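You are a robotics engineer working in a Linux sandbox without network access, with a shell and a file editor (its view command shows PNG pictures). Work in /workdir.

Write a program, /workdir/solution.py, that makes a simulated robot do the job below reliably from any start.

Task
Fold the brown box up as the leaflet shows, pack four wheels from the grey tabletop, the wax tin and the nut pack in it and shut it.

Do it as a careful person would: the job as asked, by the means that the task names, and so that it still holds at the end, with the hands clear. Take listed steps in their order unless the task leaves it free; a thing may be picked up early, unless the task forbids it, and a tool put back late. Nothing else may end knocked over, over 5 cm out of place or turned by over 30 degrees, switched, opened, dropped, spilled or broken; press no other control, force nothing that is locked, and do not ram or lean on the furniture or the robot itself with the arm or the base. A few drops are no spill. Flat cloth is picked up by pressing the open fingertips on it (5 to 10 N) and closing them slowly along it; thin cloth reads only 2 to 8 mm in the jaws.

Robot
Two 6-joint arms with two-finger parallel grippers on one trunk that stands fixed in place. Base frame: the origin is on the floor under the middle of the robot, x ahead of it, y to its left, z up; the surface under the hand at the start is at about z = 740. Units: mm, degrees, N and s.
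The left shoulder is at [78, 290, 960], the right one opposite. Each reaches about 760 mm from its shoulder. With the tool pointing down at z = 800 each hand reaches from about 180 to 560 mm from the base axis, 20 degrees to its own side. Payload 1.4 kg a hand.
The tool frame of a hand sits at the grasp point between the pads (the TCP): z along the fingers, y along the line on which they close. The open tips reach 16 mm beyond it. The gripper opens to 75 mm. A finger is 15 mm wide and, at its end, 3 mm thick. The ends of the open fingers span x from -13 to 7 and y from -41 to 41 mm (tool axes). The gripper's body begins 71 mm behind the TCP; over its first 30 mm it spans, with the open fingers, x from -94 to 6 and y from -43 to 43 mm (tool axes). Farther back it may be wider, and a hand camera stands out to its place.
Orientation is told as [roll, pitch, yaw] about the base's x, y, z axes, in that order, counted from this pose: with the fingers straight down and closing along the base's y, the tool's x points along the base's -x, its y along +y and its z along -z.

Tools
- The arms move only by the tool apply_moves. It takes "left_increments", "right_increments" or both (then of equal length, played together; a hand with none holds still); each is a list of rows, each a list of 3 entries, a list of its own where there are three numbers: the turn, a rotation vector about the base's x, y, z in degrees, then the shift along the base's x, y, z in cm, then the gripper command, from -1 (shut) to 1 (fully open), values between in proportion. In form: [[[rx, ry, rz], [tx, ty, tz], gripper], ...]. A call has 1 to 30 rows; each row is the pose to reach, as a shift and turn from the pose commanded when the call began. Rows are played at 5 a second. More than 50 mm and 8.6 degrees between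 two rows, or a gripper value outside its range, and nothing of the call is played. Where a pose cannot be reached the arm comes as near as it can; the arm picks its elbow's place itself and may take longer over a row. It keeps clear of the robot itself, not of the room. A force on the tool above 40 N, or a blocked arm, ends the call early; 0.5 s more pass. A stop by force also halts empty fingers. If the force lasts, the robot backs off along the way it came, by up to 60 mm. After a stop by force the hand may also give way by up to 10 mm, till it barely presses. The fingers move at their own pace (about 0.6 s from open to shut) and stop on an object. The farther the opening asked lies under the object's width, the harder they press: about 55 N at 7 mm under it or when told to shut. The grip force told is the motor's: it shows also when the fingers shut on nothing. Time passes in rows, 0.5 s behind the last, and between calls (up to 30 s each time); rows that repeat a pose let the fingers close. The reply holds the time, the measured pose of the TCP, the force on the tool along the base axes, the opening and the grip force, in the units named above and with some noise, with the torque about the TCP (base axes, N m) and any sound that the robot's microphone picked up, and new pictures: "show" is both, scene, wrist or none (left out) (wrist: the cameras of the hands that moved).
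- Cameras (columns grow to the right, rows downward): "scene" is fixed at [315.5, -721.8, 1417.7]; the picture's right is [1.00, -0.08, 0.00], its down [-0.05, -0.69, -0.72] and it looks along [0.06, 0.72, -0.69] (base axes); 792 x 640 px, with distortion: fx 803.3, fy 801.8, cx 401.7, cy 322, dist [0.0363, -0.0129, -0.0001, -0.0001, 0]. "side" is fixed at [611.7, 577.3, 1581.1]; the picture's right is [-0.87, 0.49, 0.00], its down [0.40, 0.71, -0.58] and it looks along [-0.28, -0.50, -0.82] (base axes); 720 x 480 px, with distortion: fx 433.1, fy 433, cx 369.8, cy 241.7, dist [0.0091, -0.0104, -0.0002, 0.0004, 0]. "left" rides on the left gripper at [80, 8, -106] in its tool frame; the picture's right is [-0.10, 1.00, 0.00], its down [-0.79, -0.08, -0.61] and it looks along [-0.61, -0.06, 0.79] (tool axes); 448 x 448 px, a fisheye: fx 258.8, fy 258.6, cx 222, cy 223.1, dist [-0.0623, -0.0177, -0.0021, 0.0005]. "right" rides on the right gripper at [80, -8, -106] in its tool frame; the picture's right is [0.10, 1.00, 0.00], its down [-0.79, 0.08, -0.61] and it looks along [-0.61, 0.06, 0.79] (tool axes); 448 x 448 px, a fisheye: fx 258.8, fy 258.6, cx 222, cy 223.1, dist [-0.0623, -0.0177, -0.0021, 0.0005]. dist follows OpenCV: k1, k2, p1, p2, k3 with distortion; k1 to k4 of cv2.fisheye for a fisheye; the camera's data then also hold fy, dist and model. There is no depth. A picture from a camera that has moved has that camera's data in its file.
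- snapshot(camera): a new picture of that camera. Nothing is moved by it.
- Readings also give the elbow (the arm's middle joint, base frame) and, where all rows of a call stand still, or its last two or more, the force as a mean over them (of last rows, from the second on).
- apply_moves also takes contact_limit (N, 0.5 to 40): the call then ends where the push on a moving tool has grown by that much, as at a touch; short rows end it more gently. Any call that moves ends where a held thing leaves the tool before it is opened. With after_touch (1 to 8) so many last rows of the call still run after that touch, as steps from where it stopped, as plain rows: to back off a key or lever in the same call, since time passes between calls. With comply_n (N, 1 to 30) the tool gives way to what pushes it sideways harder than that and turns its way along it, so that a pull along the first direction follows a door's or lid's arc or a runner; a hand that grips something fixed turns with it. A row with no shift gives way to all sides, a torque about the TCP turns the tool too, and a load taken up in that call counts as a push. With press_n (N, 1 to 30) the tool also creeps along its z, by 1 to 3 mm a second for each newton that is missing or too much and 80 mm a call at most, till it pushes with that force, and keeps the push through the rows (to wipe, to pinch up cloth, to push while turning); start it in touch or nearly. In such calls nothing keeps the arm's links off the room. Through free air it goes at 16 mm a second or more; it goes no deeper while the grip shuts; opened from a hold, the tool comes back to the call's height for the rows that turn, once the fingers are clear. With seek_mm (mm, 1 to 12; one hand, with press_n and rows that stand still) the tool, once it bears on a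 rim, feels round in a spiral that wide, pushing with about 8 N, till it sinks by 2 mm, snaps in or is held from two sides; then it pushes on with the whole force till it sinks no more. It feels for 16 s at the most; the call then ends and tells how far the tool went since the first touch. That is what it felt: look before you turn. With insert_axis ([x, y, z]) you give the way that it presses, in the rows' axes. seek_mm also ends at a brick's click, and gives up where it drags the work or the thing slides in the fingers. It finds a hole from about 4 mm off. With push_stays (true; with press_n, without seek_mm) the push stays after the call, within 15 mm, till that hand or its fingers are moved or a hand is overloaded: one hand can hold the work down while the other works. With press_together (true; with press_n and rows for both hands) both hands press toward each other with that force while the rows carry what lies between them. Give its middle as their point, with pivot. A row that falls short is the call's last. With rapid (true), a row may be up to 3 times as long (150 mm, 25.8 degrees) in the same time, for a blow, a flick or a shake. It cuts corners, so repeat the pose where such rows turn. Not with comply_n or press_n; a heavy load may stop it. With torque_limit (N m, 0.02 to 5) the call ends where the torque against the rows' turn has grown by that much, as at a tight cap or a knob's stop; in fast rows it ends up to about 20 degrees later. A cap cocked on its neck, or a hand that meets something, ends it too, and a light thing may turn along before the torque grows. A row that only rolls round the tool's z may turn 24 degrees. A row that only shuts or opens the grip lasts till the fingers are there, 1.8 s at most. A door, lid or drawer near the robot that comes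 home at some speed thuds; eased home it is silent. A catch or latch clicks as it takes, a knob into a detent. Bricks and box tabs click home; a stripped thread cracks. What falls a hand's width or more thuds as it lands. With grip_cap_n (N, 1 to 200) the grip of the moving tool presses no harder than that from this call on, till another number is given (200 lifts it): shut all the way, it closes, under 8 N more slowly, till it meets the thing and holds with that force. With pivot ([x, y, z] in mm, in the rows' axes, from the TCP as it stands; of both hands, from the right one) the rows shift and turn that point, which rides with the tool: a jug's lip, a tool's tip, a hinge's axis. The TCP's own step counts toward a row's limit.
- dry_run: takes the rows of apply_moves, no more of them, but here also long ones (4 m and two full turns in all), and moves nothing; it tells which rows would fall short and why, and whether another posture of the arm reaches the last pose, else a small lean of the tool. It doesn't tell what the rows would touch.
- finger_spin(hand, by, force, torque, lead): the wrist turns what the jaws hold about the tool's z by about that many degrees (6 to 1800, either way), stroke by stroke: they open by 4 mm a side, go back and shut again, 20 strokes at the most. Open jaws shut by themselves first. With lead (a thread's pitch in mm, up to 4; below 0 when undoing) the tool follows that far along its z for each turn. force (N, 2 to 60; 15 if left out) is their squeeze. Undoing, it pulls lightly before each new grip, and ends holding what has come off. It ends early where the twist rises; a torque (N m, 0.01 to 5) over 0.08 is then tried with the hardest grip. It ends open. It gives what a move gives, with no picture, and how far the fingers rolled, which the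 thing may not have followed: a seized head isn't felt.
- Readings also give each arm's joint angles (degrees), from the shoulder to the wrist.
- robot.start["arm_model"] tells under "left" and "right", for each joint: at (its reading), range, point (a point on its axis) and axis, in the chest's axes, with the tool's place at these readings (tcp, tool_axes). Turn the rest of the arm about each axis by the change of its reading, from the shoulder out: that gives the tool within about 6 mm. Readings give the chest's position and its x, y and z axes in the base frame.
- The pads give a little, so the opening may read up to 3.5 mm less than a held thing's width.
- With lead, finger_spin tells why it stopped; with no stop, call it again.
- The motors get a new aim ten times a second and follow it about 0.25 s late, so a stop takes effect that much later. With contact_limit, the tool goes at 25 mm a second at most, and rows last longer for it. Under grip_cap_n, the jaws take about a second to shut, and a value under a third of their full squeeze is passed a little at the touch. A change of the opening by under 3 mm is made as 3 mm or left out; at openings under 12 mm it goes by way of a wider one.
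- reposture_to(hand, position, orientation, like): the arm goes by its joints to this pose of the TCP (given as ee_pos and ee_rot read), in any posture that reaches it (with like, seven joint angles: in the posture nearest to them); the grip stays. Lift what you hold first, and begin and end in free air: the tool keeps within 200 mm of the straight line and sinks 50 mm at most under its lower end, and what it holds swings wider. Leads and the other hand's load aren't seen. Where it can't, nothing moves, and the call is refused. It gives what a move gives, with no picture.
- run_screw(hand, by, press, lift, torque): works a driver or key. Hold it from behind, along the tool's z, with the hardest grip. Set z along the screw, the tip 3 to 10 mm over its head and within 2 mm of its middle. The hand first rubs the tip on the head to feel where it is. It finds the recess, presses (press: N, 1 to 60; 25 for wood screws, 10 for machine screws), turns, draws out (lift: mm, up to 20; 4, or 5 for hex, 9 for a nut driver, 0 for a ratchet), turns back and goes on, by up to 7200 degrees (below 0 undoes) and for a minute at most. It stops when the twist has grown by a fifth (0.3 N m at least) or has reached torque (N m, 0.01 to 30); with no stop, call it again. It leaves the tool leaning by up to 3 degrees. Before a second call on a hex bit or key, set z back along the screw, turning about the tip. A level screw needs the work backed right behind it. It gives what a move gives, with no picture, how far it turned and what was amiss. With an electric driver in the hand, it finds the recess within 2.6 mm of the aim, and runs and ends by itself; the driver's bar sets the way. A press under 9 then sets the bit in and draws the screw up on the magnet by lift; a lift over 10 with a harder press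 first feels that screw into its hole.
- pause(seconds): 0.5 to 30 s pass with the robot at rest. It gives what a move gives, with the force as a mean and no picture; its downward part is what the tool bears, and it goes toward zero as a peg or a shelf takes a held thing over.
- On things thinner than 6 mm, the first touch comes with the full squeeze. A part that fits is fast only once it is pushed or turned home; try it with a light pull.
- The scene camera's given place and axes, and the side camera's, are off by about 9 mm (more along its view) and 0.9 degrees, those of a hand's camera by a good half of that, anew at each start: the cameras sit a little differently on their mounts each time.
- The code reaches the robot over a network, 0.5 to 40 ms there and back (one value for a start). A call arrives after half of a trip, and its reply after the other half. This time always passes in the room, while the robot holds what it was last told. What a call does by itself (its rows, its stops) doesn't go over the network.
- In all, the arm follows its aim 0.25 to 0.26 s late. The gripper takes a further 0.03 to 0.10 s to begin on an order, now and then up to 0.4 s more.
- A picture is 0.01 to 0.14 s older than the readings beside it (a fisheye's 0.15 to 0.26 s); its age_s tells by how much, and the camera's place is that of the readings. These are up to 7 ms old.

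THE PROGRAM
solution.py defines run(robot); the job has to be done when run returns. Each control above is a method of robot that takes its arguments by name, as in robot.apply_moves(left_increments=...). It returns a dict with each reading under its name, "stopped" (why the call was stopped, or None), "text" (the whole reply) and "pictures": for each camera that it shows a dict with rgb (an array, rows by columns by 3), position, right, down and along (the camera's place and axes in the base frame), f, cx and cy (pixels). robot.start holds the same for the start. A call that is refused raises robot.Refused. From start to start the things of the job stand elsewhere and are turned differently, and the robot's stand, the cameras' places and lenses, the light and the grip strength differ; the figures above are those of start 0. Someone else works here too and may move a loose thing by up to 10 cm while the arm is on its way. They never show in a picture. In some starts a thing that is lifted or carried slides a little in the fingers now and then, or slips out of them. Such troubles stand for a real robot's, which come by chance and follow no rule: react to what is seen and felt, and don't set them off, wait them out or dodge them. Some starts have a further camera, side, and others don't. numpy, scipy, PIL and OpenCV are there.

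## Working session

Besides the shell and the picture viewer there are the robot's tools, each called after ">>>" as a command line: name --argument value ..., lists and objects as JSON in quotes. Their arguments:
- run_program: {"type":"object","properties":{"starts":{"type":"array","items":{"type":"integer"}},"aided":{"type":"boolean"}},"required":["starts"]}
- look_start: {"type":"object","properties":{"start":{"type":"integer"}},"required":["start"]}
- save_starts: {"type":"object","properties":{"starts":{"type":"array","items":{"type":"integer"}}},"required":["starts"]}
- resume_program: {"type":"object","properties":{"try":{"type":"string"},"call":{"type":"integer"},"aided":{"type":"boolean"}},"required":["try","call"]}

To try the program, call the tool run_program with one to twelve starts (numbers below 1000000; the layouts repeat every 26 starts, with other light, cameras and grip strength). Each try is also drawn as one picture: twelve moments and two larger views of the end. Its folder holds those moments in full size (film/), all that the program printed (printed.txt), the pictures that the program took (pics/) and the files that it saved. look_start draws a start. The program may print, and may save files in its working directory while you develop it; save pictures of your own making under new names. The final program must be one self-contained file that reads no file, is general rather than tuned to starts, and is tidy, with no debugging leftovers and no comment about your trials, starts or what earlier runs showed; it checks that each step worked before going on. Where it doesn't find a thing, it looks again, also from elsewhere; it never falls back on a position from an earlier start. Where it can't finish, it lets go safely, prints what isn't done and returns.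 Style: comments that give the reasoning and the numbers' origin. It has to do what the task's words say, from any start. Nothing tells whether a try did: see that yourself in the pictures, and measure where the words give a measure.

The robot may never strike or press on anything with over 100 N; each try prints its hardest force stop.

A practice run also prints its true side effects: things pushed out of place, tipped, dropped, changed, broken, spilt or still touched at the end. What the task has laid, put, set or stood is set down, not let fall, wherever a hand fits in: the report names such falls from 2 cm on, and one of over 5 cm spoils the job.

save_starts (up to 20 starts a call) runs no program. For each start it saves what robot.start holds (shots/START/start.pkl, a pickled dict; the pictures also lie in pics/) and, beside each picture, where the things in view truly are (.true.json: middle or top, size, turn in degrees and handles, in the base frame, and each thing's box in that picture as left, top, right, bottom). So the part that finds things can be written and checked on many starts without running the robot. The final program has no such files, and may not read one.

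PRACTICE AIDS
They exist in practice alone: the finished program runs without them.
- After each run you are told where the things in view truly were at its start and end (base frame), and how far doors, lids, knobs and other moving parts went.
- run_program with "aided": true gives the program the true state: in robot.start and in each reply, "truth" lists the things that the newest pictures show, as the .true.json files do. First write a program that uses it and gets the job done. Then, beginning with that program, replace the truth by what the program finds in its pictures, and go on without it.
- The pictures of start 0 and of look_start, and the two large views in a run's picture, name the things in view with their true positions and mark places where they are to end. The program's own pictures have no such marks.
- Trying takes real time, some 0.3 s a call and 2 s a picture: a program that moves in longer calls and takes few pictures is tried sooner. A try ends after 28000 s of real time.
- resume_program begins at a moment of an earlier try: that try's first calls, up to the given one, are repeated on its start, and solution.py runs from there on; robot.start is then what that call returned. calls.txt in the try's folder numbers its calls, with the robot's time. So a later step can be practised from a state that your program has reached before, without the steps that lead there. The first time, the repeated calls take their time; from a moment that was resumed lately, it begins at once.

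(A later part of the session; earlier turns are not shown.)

>>> run_program --starts '[49,50,51,53,55,57,60,62,63,64,67,72]' --aided true

```text
start 49: the program ran to its end; ended at 1405 s after 639 calls; force stops 0; side effects: none; picture: runs/063_start49/film.png
truly, at the start (base frame, mm): brown box middle [374.0, 26.0, 741.0], turned -122.0 degrees; wheel middle [519.0, 330.0, 754.0], turned -25.0 degrees; brown box inside top [375.0, 25.0, 743.0], turned -122.0 degrees; wheel middle [426.0, 321.0, 754.0], turned -97.0 degrees; wheel middle [491.0, 233.0, 754.0], turned -74.0 degrees; wheel middle [410.0, 240.0, 754.0], turned -90.0 degrees; wax tin middle [595.0, -299.0, 753.0], turned -30.0 degrees; nut pack middle [446.0, -372.0, 751.0], turned 153.0 degrees; brown box left front ear middle [356.0, 198.0, 741.0], turned to -0.0 degrees (shut 90.0, open 0.0); brown box inner wall middle [237.0, 112.0, 741.0], turned to -0.0 degrees (shut 90.0, open 0.0); brown box wall top middle [260.0, 98.0, 741.0], turned to -0.0 degrees (shut 90.0, open 0.0); brown box left side middle [446.0, 141.0, 741.0], turned to 0.0 degrees (shut 90.0, open 0.0); brown box front wall middle [284.0, 83.0, 741.0], turned to -0.0 degrees (shut 90.0, open 0.0); brown box left back ear middle [536.0, 85.0, 741.0], turned to 0.0 degrees (shut 90.0, open 0.0); brown box right back ear middle [391.0, -145.0, 741.0], turned to 0.0 degrees (shut 90.0, open 0.0); brown box right lid wing middle [484.0, -193.0, 741.0], turned to 0.0 degrees (shut 90.0, open 0.0)
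truly, at the end (base frame, mm): brown box right side middle [330.0, 24.0, 766.0], turned to 89.8 degrees (shut 90.0, open 0.0); brown box right lid wing middle [333.0, 18.0, 769.0], turned to 90.8 degrees (shut 90.0, open 0.0); brown box wall top middle [465.0, 45.0, 791.0], turned to 85.8 degrees (shut 90.0, open 0.0); brown box front wall middle [466.0, 48.0, 766.0], turned to 89.4 degrees (shut 90.0, open 0.0); brown box inner wall middle [463.0, 42.0, 767.0], turned to 93.3 degrees (shut 90.0, open 0.0); brown box lid flap middle [461.0, 38.0, 766.0], turned to 85.8 degrees (shut 90.0, open 0.0); brown box lid middle [427.0, -32.0, 788.0], turned to 94.0 degrees (shut 90.0, open 0.0); brown box back wall middle [394.0, -99.0, 766.0], turned to 87.7 degrees (shut 90.0, open 0.0); brown box left side middle [530.0, -75.0, 766.0], turned to 89.8 degrees (shut 90.0, open 0.0)
truly, parts that move: brown box left front ear turns from 90 (shut) to 0 (open) degrees: -0 at the start, -6.8 to 155.5 on the way, 89.6 at the end; brown box inner wall turns from 90 (shut) to 0 (open) degrees: -0 at the start, -0 to 111.3 on the way, 93.3 at the end; brown box wall top turns from 90 (shut) to 0 (open) degrees: -0 at the start, -0 to 90.5 on the way, 85.8 at the end; brown box left side turns from 90 (shut) to 0 (open) degrees: 0 at the start, 0 to 139.1 on the way, 89.8 at the end; brown box front wall turns from 90 (shut) to 0 (open) degrees: -0 at the start, -0 to 91.3 on the way, 89.4 at the end; brown box left back ear turns from 90 (shut) to 0 (open) degrees: 0 at the start, -6.8 to 161.2 on the way, 91.2 at the end; brown box right back ear turns from 90 (shut) to 0 (open) degrees: 0 at the start, -10.5 to 162.2 on the way, 91.3 at the end; brown box right lid wing turns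 from 90 (shut) to 0 (open) degrees: 0 at the start, 0 to 155.5 on the way, 90.8 at the end
trying again, since a move was stopped: stopped in row 23 (right hand): the held thing left the tool; the commanded pose is now the measured one
trying again, since a move was stopped: stopped in row 4 (right hand): the held thing left the tool; the commanded pose is now the measured one
ALL DONE 1405.3

start 50: the program ran to its end; ended at 1369 s after 622 calls; force stops 0; side effects: none; picture: runs/063_start50/film.png
truly, at the start (base frame, mm): brown box middle [340.0, -42.0, 742.0], turned -83.0 degrees; wheel middle [318.0, 181.0, 754.0], turned -80.0 degrees; brown box inside top [341.0, -42.0, 743.0], turned -83.0 degrees; wheel middle [361.0, 320.0, 754.0], turned -74.0 degrees; wheel middle [463.0, 341.0, 754.0], turned -44.0 degrees; wheel middle [414.0, 187.0, 754.0], turned -52.0 degrees; wax tin middle [571.0, -275.0, 753.0], turned -8.0 degrees; nut pack middle [399.0, -339.0, 751.0], turned -177.0 degrees; brown box left side middle [323.0, 93.0, 742.0], turned to -0.0 degrees (shut 90.0, open 0.0); brown box right side middle [356.0, -178.0, 742.0], turned to -0.0 degrees (shut 90.0, open 0.0); brown box left back ear middle [428.0, 106.0, 742.0], turned to 0.0 degrees (shut 90.0, open 0.0); brown box front wall middle [234.0, -56.0, 741.0], turned to 0.0 degrees (shut 90.0, open 0.0); brown box right front ear middle [250.0, -191.0, 742.0], turned to 0.0 degrees (shut 90.0, open 0.0); brown box wall top middle [206.0, -59.0, 741.0], turned to 0.0 degrees (shut 90.0, open 0.0); brown box back wall middle [445.0, -29.0, 742.0], turned to -0.0 degrees (shut 90.0, open 0.0); brown box inner wall middle [179.0, -62.0, 741.0], turned to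 0.0 degrees (shut 90.0, open 0.0)
truly, at the end (base frame, mm): brown box right side middle [327.0, 23.0, 766.0], turned to 89.8 degrees (shut 90.0, open 0.0); brown box right lid wing middle [330.0, 17.0, 769.0], turned to 91.2 degrees (shut 90.0, open 0.0); brown box wall top middle [462.0, 47.0, 791.0], turned to 85.5 degrees (shut 90.0, open 0.0); brown box front wall middle [463.0, 50.0, 766.0], turned to 89.4 degrees (shut 90.0, open 0.0); brown box inner wall middle [460.0, 43.0, 767.0], turned to 93.6 degrees (shut 90.0, open 0.0); brown box lid flap middle [458.0, 39.0, 766.0], turned to 86.1 degrees (shut 90.0, open 0.0); brown box lid middle [426.0, -31.0, 788.0], turned to 93.7 degrees (shut 90.0, open 0.0); brown box back wall middle [394.0, -99.0, 766.0], turned to 87.9 degrees (shut 90.0, open 0.0); brown box left back ear middle [472.0, -130.0, 766.0], turned to 92.7 degrees (shut 90.0, open 0.0); leaflet middle [653.0, 345.0, 873.0], turned -92.0 degrees; brown box left lid wing middle [524.0, -74.0, 769.0], turned to 89.9 degrees (shut 90.0, open 0.0); brown box left side middle [530.0, -72.0, 766.0], turned to 89.8 degrees (shut 90.0, open 0.0)
truly, parts that move: brown box left side turns from 90 (shut) to 0 (open) degrees: -0 at the start, -0 to 138.9 on the way, 89.8 at the end; brown box right side turns from 90 (shut) to 0 (open) degrees: -0 at the start, -0 to 140.3 on the way, 89.8 at the end; brown box left back ear turns from 90 (shut) to 0 (open) degrees: 0 at the start, -6.8 to 163.4 on the way, 92.7 at the end; brown box front wall turns from 90 (shut) to 0 (open) degrees: 0 at the start, 0 to 91.3 on the way, 89.4 at the end; brown box right front ear turns from 90 (shut) to 0 (open) degrees: 0 at the start, -9 to 157.1 on the way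, 89.6 at the end; brown box wall top turns from 90 (shut) to 0 (open) degrees: 0 at the start, 0 to 91.1 on the way, 85.5 at the end; brown box back wall turns from 90 (shut) to 0 (open) degrees: -0 at the start, -1.7 to 88.8 on the way, 87.9 at the end; brown box inner wall turns from 90 (shut) to 0 (open) degrees: 0 at the start, 0 to 111.6 on the way, 93.6 at the end
trying again, since the wheel is not between the jaws
ALL DONE 1369.2

start 51: the program ran to its end; ended at 1403 s after 649 calls; force stops 0; side effects: none; picture: runs/063_start51/film.png
truly, at the start (base frame, mm): brown box middle [392.0, -140.0, 741.0], turned -90.0 degrees; wheel middle [332.0, 116.0, 754.0], turned -75.0 degrees; brown box inside top [393.0, -140.0, 743.0], turned -90.0 degrees; wheel middle [424.0, 177.0, 754.0], turned -56.0 degrees; wheel middle [230.0, 88.0, 754.0], turned -93.0 degrees; wheel middle [304.0, 223.0, 754.0], turned -103.0 degrees; wax tin middle [337.0, -345.0, 753.0], turned 96.0 degrees; nut pack middle [583.0, -344.0, 751.0], turned -43.0 degrees; brown box right side middle [393.0, -277.0, 741.0], turned to 0.0 degrees (shut 90.0, open 0.0); brown box right front ear middle [285.0, -277.0, 741.0], turned to -0.0 degrees (shut 90.0, open 0.0); brown box front wall middle [285.0, -141.0, 741.0], turned to -0.0 degrees (shut 90.0, open 0.0); brown box wall top middle [257.0, -141.0, 741.0], turned to -0.0 degrees (shut 90.0, open 0.0); brown box right back ear middle [498.0, -276.0, 741.0], turned to 0.0 degrees (shut 90.0, open 0.0); brown box back wall middle [498.0, -140.0, 741.0], turned to -0.0 degrees (shut 90.0, open 0.0); brown box inner wall middle [230.0, -142.0, 741.0], turned to -0.0 degrees (shut 90.0, open 0.0); brown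 box left side middle [391.0, -4.0, 741.0], turned to 0.0 degrees (shut 90.0, open 0.0)
truly, at the end (base frame, mm): brown box middle [424.0, -26.0, 741.0], turned 155.0 degrees; brown box right side middle [323.0, 21.0, 766.0], turned to 89.7 degrees (shut 90.0, open 0.0); brown box right lid wing middle [326.0, 15.0, 768.0], turned to 90.8 degrees (shut 90.0, open 0.0); brown box wall top middle [457.0, 45.0, 791.0], turned to 87.1 degrees (shut 90.0, open 0.0); brown box front wall middle [459.0, 48.0, 766.0], turned to 89.4 degrees (shut 90.0, open 0.0); brown box inner wall middle [456.0, 41.0, 767.0], turned to 92.1 degrees (shut 90.0, open 0.0); brown box lid flap middle [454.0, 37.0, 764.0], turned to 85.2 degrees (shut 90.0, open 0.0); brown box lid middle [421.0, -32.0, 787.0], turned to 94.5 degrees (shut 90.0, open 0.0); brown box back wall middle [389.0, -101.0, 766.0], turned to 87.9 degrees (shut 90.0, open 0.0); leaflet middle [638.0, 307.0, 873.0], turned -80.0 degrees; brown box left side middle [525.0, -74.0, 766.0], turned to 89.8 degrees (shut 90.0, open 0.0)
truly, parts that move: brown box right side turns from 90 (shut) to 0 (open) degrees: 0 at the start, 0 to 141.9 on the way, 89.7 at the end; brown box right front ear turns from 90 (shut) to 0 (open) degrees: -0 at the start, -12.3 to 157.3 on the way, 89.6 at the end; brown box front wall turns from 90 (shut) to 0 (open) degrees: -0 at the start, -0 to 91.4 on the way, 89.4 at the end; brown box wall top turns from 90 (shut) to 0 (open) degrees: -0 at the start, -0 to 92.6 on the way, 87.1 at the end; brown box right back ear turns from 90 (shut) to 0 (open) degrees: 0 at the start, -14.3 to 163.9 on the way, 91.9 at the end; brown box back wall turns from 90 (shut) to 0 (open) degrees: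 -0 at the start, -1.6 to 88.6 on the way, 87.9 at the end; brown box inner wall turns from 90 (shut) to 0 (open) degrees: -0 at the start, -0 to 110.7 on the way, 92.1 at the end; brown box left side turns from 90 (shut) to 0 (open) degrees: 0 at the start, 0 to 139.2 on the way, 89.8 at the end
ALL DONE 1403.4

start 53: the program ran to its end; ended at 1350 s after 615 calls; force stops 0; side effects: none; picture: runs/063_start53/film.png
truly, at the start (base frame, mm): brown box middle [322.0, -38.0, 741.0], turned -81.0 degrees; wheel middle [465.0, 195.0, 754.0], turned -56.0 degrees; brown box inside top [324.0, -38.0, 743.0], turned -81.0 degrees; wheel middle [386.0, 333.0, 754.0], turned -80.0 degrees; wheel middle [477.0, 322.0, 754.0], turned -33.0 degrees; wheel middle [312.0, 191.0, 754.0], turned -80.0 degrees; wax tin middle [403.0, -371.0, 753.0], turned -153.0 degrees; nut pack middle [600.0, -276.0, 751.0], turned -4.0 degrees; brown box left side middle [302.0, 96.0, 741.0], turned to 0.0 degrees (shut 90.0, open 0.0); brown box left back ear middle [406.0, 112.0, 741.0], turned to 0.0 degrees (shut 90.0, open 0.0); brown box left front ear middle [195.0, 80.0, 741.0], turned to -0.0 degrees (shut 90.0, open 0.0); brown box back wall middle [427.0, -22.0, 741.0], turned to -0.0 degrees (shut 90.0, open 0.0); brown box front wall middle [217.0, -55.0, 741.0], turned to -0.0 degrees (shut 90.0, open 0.0); brown box left lid wing middle [511.0, 118.0, 741.0], turned to 0.0 degrees (shut 90.0, open 0.0); brown box wall top middle [190.0, -59.0, 741.0], turned to -0.0 degrees (shut 90.0, open 0.0); brown box inner wall middle [163.0, -63.0, 741.0], turned to -0.0 degrees (shut 90.0, open 0.0)
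truly, at the end (base frame, mm): brown box inside top [421.0, -20.0, 743.0], turned 155.0 degrees; brown box right side middle [320.0, 29.0, 766.0], turned to 89.8 degrees (shut 90.0, open 0.0); brown box right lid wing middle [323.0, 22.0, 769.0], turned to 90.8 degrees (shut 90.0, open 0.0); brown box wall top middle [454.0, 53.0, 791.0], turned to 85.8 degrees (shut 90.0, open 0.0); brown box front wall middle [456.0, 56.0, 766.0], turned to 89.4 degrees (shut 90.0, open 0.0); brown box inner wall middle [453.0, 50.0, 767.0], turned to 93.3 degrees (shut 90.0, open 0.0); brown box lid flap middle [451.0, 46.0, 764.0], turned to 85.4 degrees (shut 90.0, open 0.0); brown box lid middle [419.0, -24.0, 788.0], turned to 94.4 degrees (shut 90.0, open 0.0); brown box back wall middle [387.0, -93.0, 766.0], turned to 87.8 degrees (shut 90.0, open 0.0); brown box left back ear middle [466.0, -124.0, 766.0], turned to 91.6 degrees (shut 90.0, open 0.0); brown box left lid wing middle [517.0, -67.0, 769.0], turned to 89.7 degrees (shut 90.0, open 0.0); brown box left side middle [523.0, -65.0, 766.0], turned to 89.8 degrees (shut 90.0, open 0.0); leaflet middle [687.0, 345.0, 873.0], turned -79.0 degrees
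truly, parts that move: brown box left side turns from 90 (shut) to 0 (open) degrees: 0 at the start, 0 to 139.1 on the way, 89.8 at the end; brown box left back ear turns from 90 (shut) to 0 (open) degrees: 0 at the start, -6.8 to 160.5 on the way, 91.6 at the end; brown box left front ear turns from 90 (shut) to 0 (open) degrees: -0 at the start, -6.8 to 155.7 on the way, 89.6 at the end; brown box back wall turns from 90 (shut) to 0 (open) degrees: -0 at the start, -0.9 to 88 on the way, 87.8 at the end; brown box front wall turns from 90 (shut) to 0 (open) degrees: -0 at the start, -0 to 91.3 on the way, 89.4 at the end; brown box left lid wing turns from 90 (shut) to 0 (open) degrees: 0 at the start, 0 to 156.1 on the way, 89.7 at the end; brown box wall top turns from 90 (shut) to 0 (open) degrees: -0 at the start, -0 to 90.5 on the way, 85.8 at the end; brown box inner wall turns from 90 (shut) to 0 (open) degrees: -0 at the start, -0 to 111.2 on the way, 93.3 at the end
ALL DONE 1350.2

start 55: the program ran to its end; ended at 1371 s after 632 calls; force stops 0; side effects: none; picture: runs/063_start55/film.png
truly, at the start (base frame, mm): brown box middle [352.0, -44.0, 741.0], turned -104.0 degrees; wheel middle [429.0, 179.0, 754.0], turned -75.0 degrees; brown box inside top [354.0, -44.0, 743.0], turned -104.0 degrees; wheel middle [318.0, 186.0, 754.0], turned -103.0 degrees; wheel middle [257.0, 307.0, 754.0], turned -54.0 degrees; wheel middle [392.0, 328.0, 754.0], turned -75.0 degrees; wax tin middle [230.0, -290.0, 753.0], turned -179.0 degrees; nut pack middle [401.0, -328.0, 751.0], turned 100.0 degrees; brown box right side middle [320.0, -176.0, 741.0], turned to 0.0 degrees (shut 90.0, open 0.0); brown box right back ear middle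 [423.0, -201.0, 741.0], turned to 0.0 degrees (shut 90.0, open 0.0); brown box left side middle [384.0, 88.0, 741.0], turned to 0.0 degrees (shut 90.0, open 0.0); brown box left front ear middle [280.0, 114.0, 741.0], turned to -0.0 degrees (shut 90.0, open 0.0); brown box back wall middle [456.0, -69.0, 741.0], turned to -0.0 degrees (shut 90.0, open 0.0); brown box right front ear middle [216.0, -151.0, 741.0], turned to -0.0 degrees (shut 90.0, open 0.0); brown box right lid wing middle [527.0, -216.0, 741.0], turned to 0.0 degrees (shut 90.0, open 0.0); brown box front wall middle [249.0, -19.0, 741.0], turned to -0.0 degrees (shut 90.0, open 0.0)
truly, at the end (base frame, mm): brown box right side middle [329.0, 17.0, 766.0], turned to 89.8 degrees (shut 90.0, open 0.0); brown box right lid wing middle [331.0, 11.0, 769.0], turned to 90.8 degrees (shut 90.0, open 0.0); brown box wall top middle [464.0, 38.0, 791.0], turned to 86.3 degrees (shut 90.0, open 0.0); brown box front wall middle [465.0, 40.0, 766.0], turned to 89.4 degrees (shut 90.0, open 0.0); brown box inner wall middle [462.0, 34.0, 767.0], turned to 92.8 degrees (shut 90.0, open 0.0); brown box lid flap middle [460.0, 30.0, 765.0], turned to 85.6 degrees (shut 90.0, open 0.0); brown box lid middle [426.0, -39.0, 788.0], turned to 94.1 degrees (shut 90.0, open 0.0); brown box back wall middle [392.0, -107.0, 766.0], turned to 87.7 degrees (shut 90.0, open 0.0); leaflet middle [641.0, 362.0, 873.0], turned -74.0 degrees; brown box left side middle [529.0, -83.0, 766.0], turned to 89.8 degrees (shut 90.0, open 0.0)
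truly, parts that move: brown box right side turns from 90 (shut) to 0 (open) degrees: 0 at the start, 0 to 140.9 on the way, 89.8 at the end; brown box right back ear turns from 90 (shut) to 0 (open) degrees: 0 at the start, -12.3 to 162.2 on the way, 91.1 at the end; brown box left side turns from 90 (shut) to 0 (open) degrees: 0 at the start, 0 to 139 on the way, 89.8 at the end; brown box left front ear turns from 90 (shut) to 0 (open) degrees: -0 at the start, -6.8 to 157.6 on the way, 89.6 at the end; brown box back wall turns from 90 (shut) to 0 (open) degrees: -0 at the start, -1.6 to 88.3 on the way, 87.7 at the end; brown box right front ear turns from 90 (shut) to 0 (open) degrees: -0 at the start, -10.1 to 156.5 on the way, 89.6 at the end; brown box right lid wing turns from 90 (shut) to 0 (open) degrees: 0 at the start, 0 to 155.6 on the way, 90.8 at the end; brown box front wall turns from 90 (shut) to 0 (open) degrees: -0 at the start, -0 to 91.4 on the way, 89.4 at the end
ALL DONE 1371.2

start 57: the program ran to its end; ended at 1392 s after 638 calls; force stops 0; side effects: none; picture: runs/063_start57/film.png
truly, at the start (base frame, mm): brown box middle [439.0, 23.0, 741.0], turned -98.0 degrees; wheel middle [470.0, 291.0, 754.0], turned -54.0 degrees; brown box inside top [440.0, 23.0, 743.0], turned -98.0 degrees; wheel middle [518.0, 417.0, 754.0], turned -27.0 degrees; wheel middle [345.0, 385.0, 754.0], turned -78.0 degrees; wheel middle [353.0, 274.0, 754.0], turned -63.0 degrees; wax tin middle [409.0, -253.0, 753.0], turned 144.0 degrees; nut pack middle [629.0, -227.0, 751.0], turned -140.0 degrees; brown box right front ear middle [314.0, -97.0, 741.0], turned to -0.0 degrees (shut 90.0, open 0.0); brown box right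 side middle [420.0, -112.0, 741.0], turned to 0.0 degrees (shut 90.0, open 0.0); brown box right back ear middle [525.0, -126.0, 741.0], turned to 0.0 degrees (shut 90.0, open 0.0)
truly, at the end (base frame, mm): brown box middle [423.0, -31.0, 741.0], turned 154.0 degrees; brown box right side middle [322.0, 18.0, 766.0], turned to 89.7 degrees (shut 90.0, open 0.0); brown box right lid wing middle [325.0, 12.0, 769.0], turned to 89.8 degrees (shut 90.0, open 0.0); brown box wall top middle [457.0, 40.0, 791.0], turned to 87.8 degrees (shut 90.0, open 0.0); brown box front wall middle [459.0, 43.0, 766.0], turned to 89.4 degrees (shut 90.0, open 0.0); brown box inner wall middle [455.0, 36.0, 767.0], turned to 91.4 degrees (shut 90.0, open 0.0); brown box lid flap middle [454.0, 32.0, 766.0], turned to 85.9 degrees (shut 90.0, open 0.0); brown box lid middle [420.0, -37.0, 788.0], turned to 93.9 degrees (shut 90.0, open 0.0); brown box back wall middle [387.0, -105.0, 766.0], turned to 87.8 degrees (shut 90.0, open 0.0); brown box left back ear middle [465.0, -137.0, 766.0], turned to 92.1 degrees (shut 90.0, open 0.0); brown box left lid wing middle [517.0, -82.0, 769.0], turned to 90.0 degrees (shut 90.0, open 0.0); brown box left side middle [523.0, -80.0, 766.0], turned to 89.7 degrees (shut 90.0, open 0.0)
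truly, parts that move: brown box right front ear turns from 90 (shut) to 0 (open) degrees: -0 at the start, -9.7 to 154.9 on the way, 89.6 at the end; brown box right side turns from 90 (shut) to 0 (open) degrees: 0 at the start, 0 to 140.7 on the way, 89.7 at the end; brown box right back ear turns from 90 (shut) to 0 (open) degrees: 0 at the start, -11.9 to 167.1 on the way, 93 at the end; brown box left front ear turns from 90 (shut) to 0 (open) degrees: -0 at the start, -5.7 to 156.7 on the way, 89.6 at the end; brown box wall top turns from 90 (shut) to 0 (open) degrees: -0 at the start, -0 to 94.3 on the way, 87.8 at the end; brown box front wall turns from 90 (shut) to 0 (open) degrees: -0 at the start, -0 to 91.4 on the way, 89.4 at the end; brown box inner wall turns from 90 (shut) to 0 (open) degrees: -0 at the start, -0 to 112.1 on the way, 91.4 at the end; brown box left side turns from 90 (shut) to 0 (open) degrees: 0 at the start, 0 to 138.4 on the way, 89.7 at the end
ALL DONE 1392.3

start 60: the program ran to its end; ended at 1388 s after 635 calls; force stops 3, the hardest at 40 N; side effects: none; picture: runs/063_start60/film.png
truly, at the start (base frame, mm): brown box middle [381.0, 33.0, 741.0], turned -114.0 degrees; wheel middle [518.0, 223.0, 754.0], turned -62.0 degrees; brown box inside top [383.0, 33.0, 743.0], turned -114.0 degrees; wheel middle [291.0, 335.0, 754.0], turned -34.0 degrees; wheel middle [410.0, 240.0, 754.0], turned -90.0 degrees; wheel middle [474.0, 331.0, 754.0], turned -21.0 degrees; wax tin middle [410.0, -370.0, 753.0], turned -66.0 degrees; nut pack middle [346.0, -250.0, 751.0], turned -172.0 degrees; brown box right front ear middle [227.0, -47.0, 741.0], turned to -0.0 degrees (shut 90.0, open 0.0);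 brown box left front ear middle [339.0, 201.0, 741.0], turned to -0.0 degrees (shut 90.0, open 0.0); brown box right side middle [325.0, -91.0, 741.0], turned to 0.0 degrees (shut 90.0, open 0.0); brown box front wall middle [284.0, 77.0, 741.0], turned to -0.0 degrees (shut 90.0, open 0.0); brown box wall top middle [259.0, 88.0, 741.0], turned to -0.0 degrees (shut 90.0, open 0.0); brown box left side middle [437.0, 157.0, 741.0], turned to 0.0 degrees (shut 90.0, open 0.0); brown box inner wall middle [234.0, 99.0, 741.0], turned to -0.0 degrees (shut 90.0, open 0.0); brown box right back ear middle [422.0, -134.0, 741.0], turned to 0.0 degrees (shut 90.0, open 0.0)
truly, at the end (base frame, mm): brown box right side middle [337.0, 15.0, 766.0], turned to 89.7 degrees (shut 90.0, open 0.0); brown box right lid wing middle [340.0, 9.0, 769.0], turned to 90.5 degrees (shut 90.0, open 0.0); brown box wall top middle [472.0, 36.0, 791.0], turned to 83.3 degrees (shut 90.0, open 0.0); brown box front wall middle [474.0, 39.0, 766.0], turned to 89.4 degrees (shut 90.0, open 0.0); brown box inner wall middle [471.0, 32.0, 767.0], turned to 95.8 degrees (shut 90.0, open 0.0); brown box lid flap middle [469.0, 28.0, 765.0], turned to 85.7 degrees (shut 90.0, open 0.0); brown box lid middle [434.0, -41.0, 788.0], turned to 94.0 degrees (shut 90.0, open 0.0); brown box back wall middle [401.0, -109.0, 766.0], turned to 87.7 degrees (shut 90.0, open 0.0); brown box left lid wing middle [532.0, -86.0, 769.0], turned to 89.3 degrees (shut 90.0, open 0.0); brown box left side middle [538.0, -84.0, 766.0], turned to 89.7 degrees (shut 90.0, open 0.0)
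truly, parts that move: brown box right front ear turns from 90 (shut) to 0 (open) degrees: -0 at the start, -10.4 to 156.2 on the way, 89.6 at the end; brown box left front ear turns from 90 (shut) to 0 (open) degrees: -0 at the start, -6.5 to 157.3 on the way, 89.6 at the end; brown box right side turns from 90 (shut) to 0 (open) degrees: 0 at the start, 0 to 141 on the way, 89.7 at the end; brown box front wall turns from 90 (shut) to 0 (open) degrees: -0 at the start, -0 to 91.5 on the way, 89.4 at the end; brown box wall top turns from 90 (shut) to 0 (open) degrees: -0 at the start, -0 to 90.1 on the way, 83.3 at the end; brown box left side turns from 90 (shut) to 0 (open) degrees: 0 at the start, 0 to 138.8 on the way, 89.7 at the end; brown box inner wall turns from 90 (shut) to 0 (open) degrees: -0 at the start, -0 to 112.9 on the way, 95.8 at the end; brown box right back ear turns from 90 (shut) to 0 (open) degrees: 0 at the start, -12.6 to 162.5 on the way, 91.3 at the end
trying again, since the left hand does not reach [479. -73. 765.]
while the left hand let go, a move was stopped: stopped in row 5 (left hand): the force on the tool passed its limit at 40 N (the readings are from after the stop); the commanded pose is now the measured one
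trying again, since the left hand does not hold the left side
ALL DONE 1388.1

start 62: the program ran to its end; ended at 1428 s after 654 calls; force stops 0; side effects: none; picture: runs/063_start62/film.png
truly, at the start (base frame, mm): brown box middle [379.0, -74.0, 741.0], turned -103.0 degrees; wheel middle [237.0, 154.0, 754.0], turned -100.0 degrees; brown box inside top [380.0, -74.0, 743.0], turned -103.0 degrees; wheel middle [377.0, 264.0, 754.0], turned -28.0 degrees; wheel middle [276.0, 275.0, 754.0], turned -59.0 degrees; wheel middle [415.0, 145.0, 754.0], turned -56.0 degrees; wax tin middle [539.0, -361.0, 753.0], turned -146.0 degrees; nut pack middle [277.0, -376.0, 751.0], turned 104.0 degrees; brown box left front ear middle [304.0, 83.0, 741.0], turned to -0.0 degrees (shut 90.0, open 0.0); brown box left side middle [409.0, 59.0, 741.0], turned to 0.0 degrees (shut 90.0, open 0.0); brown box right front ear middle [243.0, -182.0, 741.0], turned to -0.0 degrees (shut 90.0, open 0.0); brown box right side middle [348.0, -207.0, 741.0], turned to 0.0 degrees (shut 90.0, open 0.0); brown box front wall middle [275.0, -50.0, 741.0], turned to -0.0 degrees (shut 90.0, open 0.0); brown box wall top middle [248.0, -44.0, 741.0], turned to -0.0 degrees (shut 90.0, open 0.0); brown box inner wall middle [221.0, -38.0, 741.0], turned to -0.0 degrees (shut 90.0, open 0.0); brown box left back ear middle [512.0, 35.0, 741.0], turned to 0.0 degrees (shut 90.0, open 0.0)
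truly, at the end (base frame, mm): brown box right side middle [323.0, 20.0, 766.0], turned to 89.7 degrees (shut 90.0, open 0.0); brown box right lid wing middle [325.0, 14.0, 768.0], turned to 90.6 degrees (shut 90.0, open 0.0); brown box wall top middle [457.0, 43.0, 791.0], turned to 87.6 degrees (shut 90.0, open 0.0); brown box front wall middle [459.0, 46.0, 766.0], turned to 89.4 degrees (shut 90.0, open 0.0); brown box inner wall middle [456.0, 40.0, 767.0], turned to 91.6 degrees (shut 90.0, open 0.0); brown box lid flap middle [454.0, 36.0, 764.0], turned to 85.1 degrees (shut 90.0, open 0.0); brown box lid middle [421.0, -34.0, 787.0], turned to 94.6 degrees (shut 90.0, open 0.0); brown box back wall middle [388.0, -103.0, 766.0], turned to 87.6 degrees (shut 90.0, open 0.0); brown box left back ear middle [466.0, -135.0, 766.0], turned to 89.8 degrees (shut 90.0, open 0.0); leaflet middle [670.0, 304.0, 873.0], turned -76.0 degrees; brown box left lid wing middle [518.0, -78.0, 769.0], turned to 89.8 degrees (shut 90.0, open 0.0); brown box left side middle [524.0, -76.0, 766.0], turned to 89.7 degrees (shut 90.0, open 0.0)
truly, parts that move: brown box left front ear turns from 90 (shut) to 0 (open) degrees: -0 at the start, -5.7 to 158.1 on the way, 89.6 at the end; brown box left side turns from 90 (shut) to 0 (open) degrees: 0 at the start, 0 to 138.4 on the way, 89.7 at the end; brown box right front ear turns from 90 (shut) to 0 (open) degrees: -0 at the start, -10.2 to 157.6 on the way, 89.6 at the end; brown box right side turns from 90 (shut) to 0 (open) degrees: 0 at the start, 0 to 140.9 on the way, 89.7 at the end; brown box front wall turns from 90 (shut) to 0 (open) degrees: -0 at the start, -0 to 91.4 on the way, 89.4 at the end; brown box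 wall top turns from 90 (shut) to 0 (open) degrees: -0 at the start, -0 to 92.9 on the way, 87.6 at the end; brown box inner wall turns from 90 (shut) to 0 (open) degrees: -0 at the start, -0 to 110.7 on the way, 91.6 at the end; brown box left back ear turns from 90 (shut) to 0 (open) degrees: 0 at the start, -5.9 to 160.8 on the way, 89.8 at the end
trying again, since the nut pack is not between the jaws
ALL DONE 1428.0

start 63: the program ran to its end; ended at 1344 s after 618 calls; force stops 0; side effects: none; picture: runs/063_start63/film.png
truly, at the start (base frame, mm): brown box middle [392.0, 13.0, 741.0], turned -87.0 degrees; wheel middle [403.0, 256.0, 754.0], turned -85.0 degrees; brown box inside top [394.0, 13.0, 743.0], turned -87.0 degrees; wheel middle [486.0, 394.0, 754.0], turned -7.0 degrees; wheel middle [361.0, 406.0, 754.0], turned -107.0 degrees; wheel middle [532.0, 248.0, 754.0], turned -67.0 degrees; wax tin middle [378.0, -293.0, 753.0], turned -62.0 degrees; nut pack middle [493.0, -237.0, 751.0], turned -32.0 degrees; brown box right front ear middle [292.0, -129.0, 741.0], turned to -0.0 degrees (shut 90.0, open 0.0); brown box right side middle [400.0, -123.0, 741.0], turned to 0.0 degrees (shut 90.0, open 0.0); brown box front wall middle [286.0, 7.0, 741.0], turned to -0.0 degrees (shut 90.0, open 0.0); brown box wall top middle [258.0, 6.0, 741.0], turned to -0.0 degrees (shut 90.0, open 0.0); brown box inner wall middle [231.0, 4.0, 741.0], turned to -0.0 degrees (shut 90.0, open 0.0); brown box left side middle [384.0, 149.0, 741.0], turned to 0.0 degrees (shut 90.0, open 0.0); brown box left front ear middle [277.0, 143.0, 741.0], turned to -0.0 degrees (shut 90.0, open 0.0); brown box right back ear middle [505.0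, -117.0, 741.0], turned to 0.0 degrees (shut 90.0, open 0.0)
truly, at the end (base frame, mm): brown box right side middle [328.0, 22.0, 766.0], turned to 89.8 degrees (shut 90.0, open 0.0); brown box right lid wing middle [331.0, 16.0, 769.0], turned to 90.9 degrees (shut 90.0, open 0.0); brown box wall top middle [463.0, 44.0, 791.0], turned to 85.4 degrees (shut 90.0, open 0.0); brown box front wall middle [464.0, 47.0, 766.0], turned to 89.4 degrees (shut 90.0, open 0.0); brown box inner wall middle [461.0, 41.0, 767.0], turned to 93.8 degrees (shut 90.0, open 0.0); brown box lid flap middle [459.0, 37.0, 765.0], turned to 85.7 degrees (shut 90.0, open 0.0); brown box lid middle [426.0, -33.0, 788.0], turned to 94.1 degrees (shut 90.0, open 0.0); brown box back wall middle [393.0, -101.0, 766.0], turned to 87.8 degrees (shut 90.0, open 0.0); brown box left side middle [529.0, -75.0, 766.0], turned to 89.8 degrees (shut 90.0, open 0.0)
truly, parts that move: brown box right front ear turns from 90 (shut) to 0 (open) degrees: -0 at the start, -11.7 to 156.9 on the way, 89.6 at the end; brown box right side turns from 90 (shut) to 0 (open) degrees: 0 at the start, 0 to 141.6 on the way, 89.8 at the end; brown box front wall turns from 90 (shut) to 0 (open) degrees: -0 at the start, -0 to 91.4 on the way, 89.4 at the end; brown box wall top turns from 90 (shut) to 0 (open) degrees: -0 at the start, -0 to 90.4 on the way, 85.4 at the end; brown box inner wall turns from 90 (shut) to 0 (open) degrees: -0 at the start, -0 to 110.9 on the way, 93.8 at the end; brown box left side turns from 90 (shut) to 0 (open) degrees: 0 at the start, 0 to 139.1 on the way, 89.8 at the end; brown box left front ear turns from 90 (shut) to 0 (open) degrees: -0 at the start, -6.8 to 156.8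 on the way, 89.6 at the end; brown box right back ear turns from 90 (shut) to 0 (open) degrees: 0 at the start, -13.8 to 163.9 on the way, 92.1 at the end
ALL DONE 1343.6

start 64: the program ran to its end; ended at 1478 s after 680 calls; force stops 0; side effects: none; picture: runs/063_start64/film.png
truly, at the start (base frame, mm): brown box middle [305.0, -173.0, 741.0], turned -94.0 degrees; wheel middle [253.0, 171.0, 754.0], turned -43.0 degrees; brown box inside top [307.0, -173.0, 743.0], turned -94.0 degrees; wheel middle [440.0, 60.0, 754.0], turned -57.0 degrees; wheel middle [399.0, 193.0, 754.0], turned -60.0 degrees; wheel middle [306.0, 40.0, 754.0], turned -100.0 degrees; wax tin middle [379.0, -391.0, 753.0], turned -101.0 degrees; nut pack middle [486.0, -402.0, 751.0], turned -73.0 degrees; brown box left side middle [315.0, -38.0, 741.0], turned to 0.0 degrees (shut 90.0, open 0.0); brown box left front ear middle [208.0, -30.0, 741.0], turned to -0.0 degrees (shut 90.0, open 0.0); brown box left back ear middle [420.0, -46.0, 741.0], turned to 0.0 degrees (shut 90.0, open 0.0); brown box right side middle [295.0, -309.0, 741.0], turned to 0.0 degrees (shut 90.0, open 0.0); brown box right back ear middle [400.0, -317.0, 741.0], turned to 0.0 degrees (shut 90.0, open 0.0); brown box back wall middle [411.0, -181.0, 741.0], turned to -0.0 degrees (shut 90.0, open 0.0); brown box front wall middle [199.0, -165.0, 741.0], turned to -0.0 degrees (shut 90.0, open 0.0); brown box right front ear middle [188.0, -301.0, 741.0], turned to -0.0 degrees (shut 90.0, open 0.0)
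truly, at the end (base frame, mm): brown box middle [427.0, -29.0, 741.0], turned 154.0 degrees; brown box right side middle [327.0, 20.0, 766.0], turned to 89.8 degrees (shut 90.0, open 0.0); brown box right lid wing middle [329.0, 14.0, 769.0], turned to 90.8 degrees (shut 90.0, open 0.0); brown box wall top middle [462.0, 42.0, 791.0], turned to 87.3 degrees (shut 90.0, open 0.0); brown box front wall middle [463.0, 45.0, 766.0], turned to 89.4 degrees (shut 90.0, open 0.0); brown box inner wall middle [460.0, 38.0, 767.0], turned to 91.9 degrees (shut 90.0, open 0.0); brown box lid flap middle [458.0, 34.0, 766.0], turned to 85.8 degrees (shut 90.0, open 0.0); brown box lid middle [424.0, -35.0, 788.0], turned to 93.9 degrees (shut 90.0, open 0.0); brown box back wall middle [391.0, -103.0, 766.0], turned to 87.7 degrees (shut 90.0, open 0.0); leaflet middle [649.0, 298.0, 873.0], turned -84.0 degrees; brown box left lid wing middle [522.0, -80.0, 769.0], turned to 89.5 degrees (shut 90.0, open 0.0); brown box left side middle [528.0, -78.0, 766.0], turned to 89.8 degrees (shut 90.0, open 0.0)
truly, parts that move: brown box left side turns from 90 (shut) to 0 (open) degrees: 0 at the start, 0 to 139.2 on the way, 89.8 at the end; brown box left front ear turns from 90 (shut) to 0 (open) degrees: -0 at the start, -6.8 to 154.7 on the way, 89.6 at the end; brown box left back ear turns from 90 (shut) to 0 (open) degrees: 0 at the start, -6.8 to 161.7 on the way, 91.3 at the end; brown box right side turns from 90 (shut) to 0 (open) degrees: 0 at the start, 0 to 141.1 on the way, 89.8 at the end; brown box right back ear turns from 90 (shut) to 0 (open) degrees: 0 at the start, -12.7 to 161.3 on the way, 93.2 at the end; brown box back wall turns from 90 (shut) to 0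 (open) degrees: -0 at the start, -1.7 to 88.7 on the way, 87.7 at the end; brown box front wall turns from 90 (shut) to 0 (open) degrees: -0 at the start, -0 to 91.3 on the way, 89.4 at the end; brown box right front ear turns from 90 (shut) to 0 (open) degrees: -0 at the start, -10.6 to 156.5 on the way, 89.6 at the end
trying again, since a move was stopped: stopped in row 4 (right hand): the held thing left the tool; the commanded pose is now the measured one
ALL DONE 1478.3

start 67: the program ran to its end; ended at 1386 s after 638 calls; force stops 0; side effects: none; picture: runs/063_start67/film.png
truly, at the start (base frame, mm): brown box middle [314.0, -47.0, 741.0], turned -78.0 degrees; wheel middle [493.0, 292.0, 754.0], turned -46.0 degrees; brown box inside top [316.0, -46.0, 743.0], turned -78.0 degrees; wheel middle [389.0, 301.0, 754.0], turned -71.0 degrees; wheel middle [317.0, 184.0, 754.0], turned -72.0 degrees; wheel middle [465.0, 195.0, 754.0], turned -56.0 degrees; wax tin middle [373.0, -273.0, 753.0], turned 117.0 degrees; nut pack middle [593.0, -317.0, 751.0], turned -70.0 degrees; brown box right side middle [343.0, -180.0, 741.0], turned to 0.0 degrees (shut 90.0, open 0.0); brown box right front ear middle [238.0, -203.0, 741.0], turned to -0.0 degrees (shut 90.0, open 0.0); brown box front wall middle [210.0, -70.0, 741.0], turned to -0.0 degrees (shut 90.0, open 0.0); brown box wall top middle [183.0, -75.0, 741.0], turned to -0.0 degrees (shut 90.0, open 0.0); brown box right back ear middle [447.0, -157.0, 741.0], turned to 0.0 degrees (shut 90.0, open 0.0); brown box back wall middle [418.0, -24.0, 741.0], turned to -0.0 degrees (shut 90.0, open 0.0); brown box left side middle [285.0, 86.0, 741.0], turned to 0.0 degrees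 (shut 90.0, open 0.0); brown box inner wall middle [157.0, -81.0, 741.0], turned to -0.0 degrees (shut 90.0, open 0.0)
truly, at the end (base frame, mm): brown box right side middle [326.0, 15.0, 766.0], turned to 89.8 degrees (shut 90.0, open 0.0); brown box right lid wing middle [329.0, 9.0, 769.0], turned to 90.8 degrees (shut 90.0, open 0.0); brown box wall top middle [461.0, 37.0, 791.0], turned to 86.3 degrees (shut 90.0, open 0.0); brown box front wall middle [462.0, 40.0, 766.0], turned to 89.4 degrees (shut 90.0, open 0.0); brown box inner wall middle [459.0, 34.0, 767.0], turned to 92.8 degrees (shut 90.0, open 0.0); brown box lid flap middle [457.0, 30.0, 766.0], turned to 86.1 degrees (shut 90.0, open 0.0); brown box lid middle [424.0, -40.0, 788.0], turned to 93.7 degrees (shut 90.0, open 0.0); brown box back wall middle [391.0, -108.0, 766.0], turned to 87.8 degrees (shut 90.0, open 0.0); leaflet middle [680.0, 340.0, 873.0], turned -81.0 degrees; brown box left side middle [527.0, -82.0, 766.0], turned to 89.8 degrees (shut 90.0, open 0.0)
truly, parts that move: brown box right side turns from 90 (shut) to 0 (open) degrees: 0 at the start, 0 to 141.2 on the way, 89.8 at the end; brown box right front ear turns from 90 (shut) to 0 (open) degrees: -0 at the start, -10.8 to 156.2 on the way, 89.6 at the end; brown box front wall turns from 90 (shut) to 0 (open) degrees: -0 at the start, -0 to 91.3 on the way, 89.4 at the end; brown box wall top turns from 90 (shut) to 0 (open) degrees: -0 at the start, -0 to 93.2 on the way, 86.3 at the end; brown box right back ear turns from 90 (shut) to 0 (open) degrees: 0 at the start, -12.8 to 165.6 on the way, 92.1 at the end; brown box back wall turns from 90 (shut) to 0 (open) degrees: -0 at the start, -1.6 to 88.8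 on the way, 87.8 at the end; brown box left side turns from 90 (shut) to 0 (open) degrees: 0 at the start, 0 to 138.2 on the way, 89.8 at the end; brown box inner wall turns from 90 (shut) to 0 (open) degrees: -0 at the start, -0 to 110.8 on the way, 92.8 at the end
trying again, since the nut pack is not between the jaws
ALL DONE 1385.5

start 72: the program ran to its end; ended at 1447 s after 665 calls; force stops 0; side effects: none; picture: runs/063_start72/film.png
truly, at the start (base frame, mm): brown box middle [399.0, -23.0, 741.0], turned -107.0 degrees; wheel middle [542.0, 283.0, 754.0], turned -27.0 degrees; brown box inside top [401.0, -23.0, 743.0], turned -107.0 degrees; wheel middle [550.0, 170.0, 754.0], turned -78.0 degrees; wheel middle [374.0, 299.0, 754.0], turned -40.0 degrees; wheel middle [442.0, 192.0, 754.0], turned -123.0 degrees; wax tin middle [620.0, -297.0, 753.0], turned -27.0 degrees; nut pack middle [481.0, -293.0, 751.0], turned 40.0 degrees; brown box right side middle [360.0, -153.0, 741.0], turned to 0.0 degrees (shut 90.0, open 0.0); brown box right back ear middle [461.0, -183.0, 741.0], turned to 0.0 degrees (shut 90.0, open 0.0); brown box right front ear middle [257.0, -122.0, 741.0], turned to -0.0 degrees (shut 90.0, open 0.0); brown box right lid wing middle [564.0, -204.0, 741.0], turned to 0.0 degrees (shut 90.0, open 0.0); brown box left front ear middle [336.0, 139.0, 741.0], turned to -0.0 degrees (shut 90.0, open 0.0)
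truly, at the end (base frame, mm): brown box right side middle [331.0, 29.0, 766.0], turned to 89.7 degrees (shut 90.0, open 0.0); brown box right lid wing middle [334.0, 23.0, 768.0], turned to 90.7 degrees (shut 90.0, open 0.0); brown box wall top middle [465.0, 55.0, 791.0], turned to 85.9 degrees (shut 90.0, open 0.0); brown box front wall middle [467.0, 58.0, 766.0], turned to 89.4 degrees (shut 90.0, open 0.0); brown box inner wall middle [464.0, 51.0, 767.0], turned to 93.2 degrees (shut 90.0, open 0.0); brown box lid flap middle [462.0, 47.0, 764.0], turned to 85.0 degrees (shut 90.0, open 0.0); brown box lid middle [430.0, -23.0, 787.0], turned to 94.8 degrees (shut 90.0, open 0.0); brown box back wall middle [399.0, -92.0, 766.0], turned to 87.7 degrees (shut 90.0, open 0.0); brown box left back ear middle [477.0, -122.0, 766.0], turned to 90.6 degrees (shut 90.0, open 0.0); brown box left lid wing middle [528.0, -65.0, 768.0], turned to 90.0 degrees (shut 90.0, open 0.0); brown box left side middle [534.0, -63.0, 766.0], turned to 89.7 degrees (shut 90.0, open 0.0)
truly, parts that move: brown box right side turns from 90 (shut) to 0 (open) degrees: 0 at the start, 0 to 140 on the way, 89.7 at the end; brown box right back ear turns from 90 (shut) to 0 (open) degrees: 0 at the start, -10 to 158.5 on the way, 90.6 at the end; brown box right front ear turns from 90 (shut) to 0 (open) degrees: -0 at the start, -8.2 to 157.3 on the way, 89.6 at the end; brown box right lid wing turns from 90 (shut) to 0 (open) degrees: 0 at the start, 0 to 155.5 on the way, 90.7 at the end; brown box left front ear turns from 90 (shut) to 0 (open) degrees: -0 at the start, -5 to 156.6 on the way, 89.6 at the end; brown box left side turns from 90 (shut) to 0 (open) degrees: 0 at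 the start, 0 to 137.9 on the way, 89.7 at the end; brown box front wall turns from 90 (shut) to 0 (open) degrees: -0 at the start, -0 to 91.3 on the way, 89.4 at the end; brown box wall top turns from 90 (shut) to 0 (open) degrees: -0 at the start, -0 to 89.5 on the way, 85.9 at the end
trying again, since a move was stopped: stopped in row 1 (right hand): the held thing left the tool; the commanded pose is now the measured one
trying again, since a move was stopped: stopped in row 4 (right hand): the held thing left the tool; the commanded pose is now the measured one
ALL DONE 1447.2
```

```bash
cd /workdir && cp -r src dev/src_063 && for s in 49 64 72 60; do echo "#### $s"; grep -n -B4 "^trying" runs/063_start$s/trace.txt | cut -c1-210; done
```

```text
#### 49
47-  0 pick:1172 r 276,-302,0 d -1,-1,-2 F -0,0,1 w73 
48-  0 pick:1175 r 276,-302,0 d -2,-2,-3 F 0,1,1 w35 
49-  0 pick:1179 r 276,-302,70 d -1,-2,-1 F 2,0,-3 w35 
50-  0 park:1216 r 227,-379,94 d 0,0,0 F 1,1,0 w11  stopped in row 23 (right hand): the held thing left the tool; the commanded pose is now the measured one
51:trying again, since a move was stopped: stopped in row 23 (right hand): the held thing left the tool; the commanded pose is now the measured one
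--
499-  48 pick:1172 r 336,-307,-0 d -2,-1,-1 F 0,-1,1 w75 
500-  48 pick:1175 r 336,-307,-0 d -3,-1,-2 F -3,-0,2 w44 
501-  48 pick:1179 r 336,-307,70 d -2,1,-3 F 2,0,-3 w44 
502-  48 put_in:1255 r 283,-201,95 d 0,0,0 F 0,-1,-0 w20 box=384,-21,741,-40,0 wR=91 fl=69 L=4 beR=93 T=83 F=89 I=96 B=34 stopped in row 4 (right hand): the held thing left the tool; the commanded pose is now t
503:trying again, since a move was stopped: stopped in row 4 (right hand): the held thing left the tool; the commanded pose is now the measured one
#### 64
543-  59 pick:1171 r 243,-281,35 d 0,-4,-0 F 0,0,2 w75 
544-  59 pick:1172 r 243,-280,-0 d -2,-3,-1 F 1,-1,1 w75 
545-  59 pick:1175 r 243,-280,-0 d -2,-3,-1 F 0,1,2 w44 
546-  59 pick:1179 r 240,-283,94 d 0,0,0 F 1,0,-2 w28  stopped in row 4 (right hand): the held thing left the tool; the commanded pose is now the measured one
547:trying again, since a move was stopped: stopped in row 4 (right hand): the held thing left the tool; the commanded pose is now the measured one
#### 72
73-  0 pick:1172 r 293,-208,-0 d -0,0,-1 F 0,1,2 w75 
74-  0 pick:1175 r 293,-208,-0 d 0,-0,-2 F 2,1,2 w44 
75-  0 pick:1179 r 293,-208,70 d -4,-1,-4 F -2,-0,-2 w44 
76-  0 park:1216 r 284,-217,96 d 0,0,0 F -1,-0,-1 w24  stopped in row 1 (right hand): the held thing left the tool; the commanded pose is now the measured one
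77:trying again, since a move was stopped: stopped in row 1 (right hand): the held thing left the tool; the commanded pose is now the measured one
--
532-  50 pick:1171 r 317,-346,33 d -2,-0,-0 F -2,0,1 w75 
533-  50 pick:1172 r 317,-346,-2 d -2,-1,-1 F -1,1,2 w75 
534-  50 pick:1175 r 317,-346,-2 d -3,0,-4 F -0,0,2 w44 
535-  50 pick:1179 r 310,-346,91 d 0,0,0 F -3,-1,0 w20  stopped in row 4 (right hand): the held thing left the tool; the commanded pose is now the measured one
536:trying again, since a move was stopped: stopped in row 4 (right hand): the held thing left the tool; the commanded pose is now the measured one
#### 60
47-  0 drag_blank:1389 l 55,-0,-1 d -3,-0,6 F -2,0,4 w75 
48-  0 drag_blank:1389 l 55,-0,2 d -4,-0,1 F -1,0,8 w75 
49-  0 carry_box:1380 l 135,-57,2 d 46,-12,39 F -6,5,14 w75 
50-  0 relax:1349 l 55,-0,2 d 46,-12,39 F -6,5,14 w75 
51:trying again, since the left hand does not reach [479. -73. 765.]
--
113-  4 raise_left:1508 l -45,140,6 d -0,2,-1 F -1,1,3 w75 
114-  4 raise_left:1509 r -1,-116,24 d 6,1,18 F 2,-1,13 w2 
115-  4 raise_left:1510 l -35,129,19 d 1,-0,-2 F -2,0,3 w0 
116-  4 raise_left:1511 l -35,129,19 d 1,-0,-2 F -1,1,2 w0 
117:trying again, since the left hand does not hold the left side
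```

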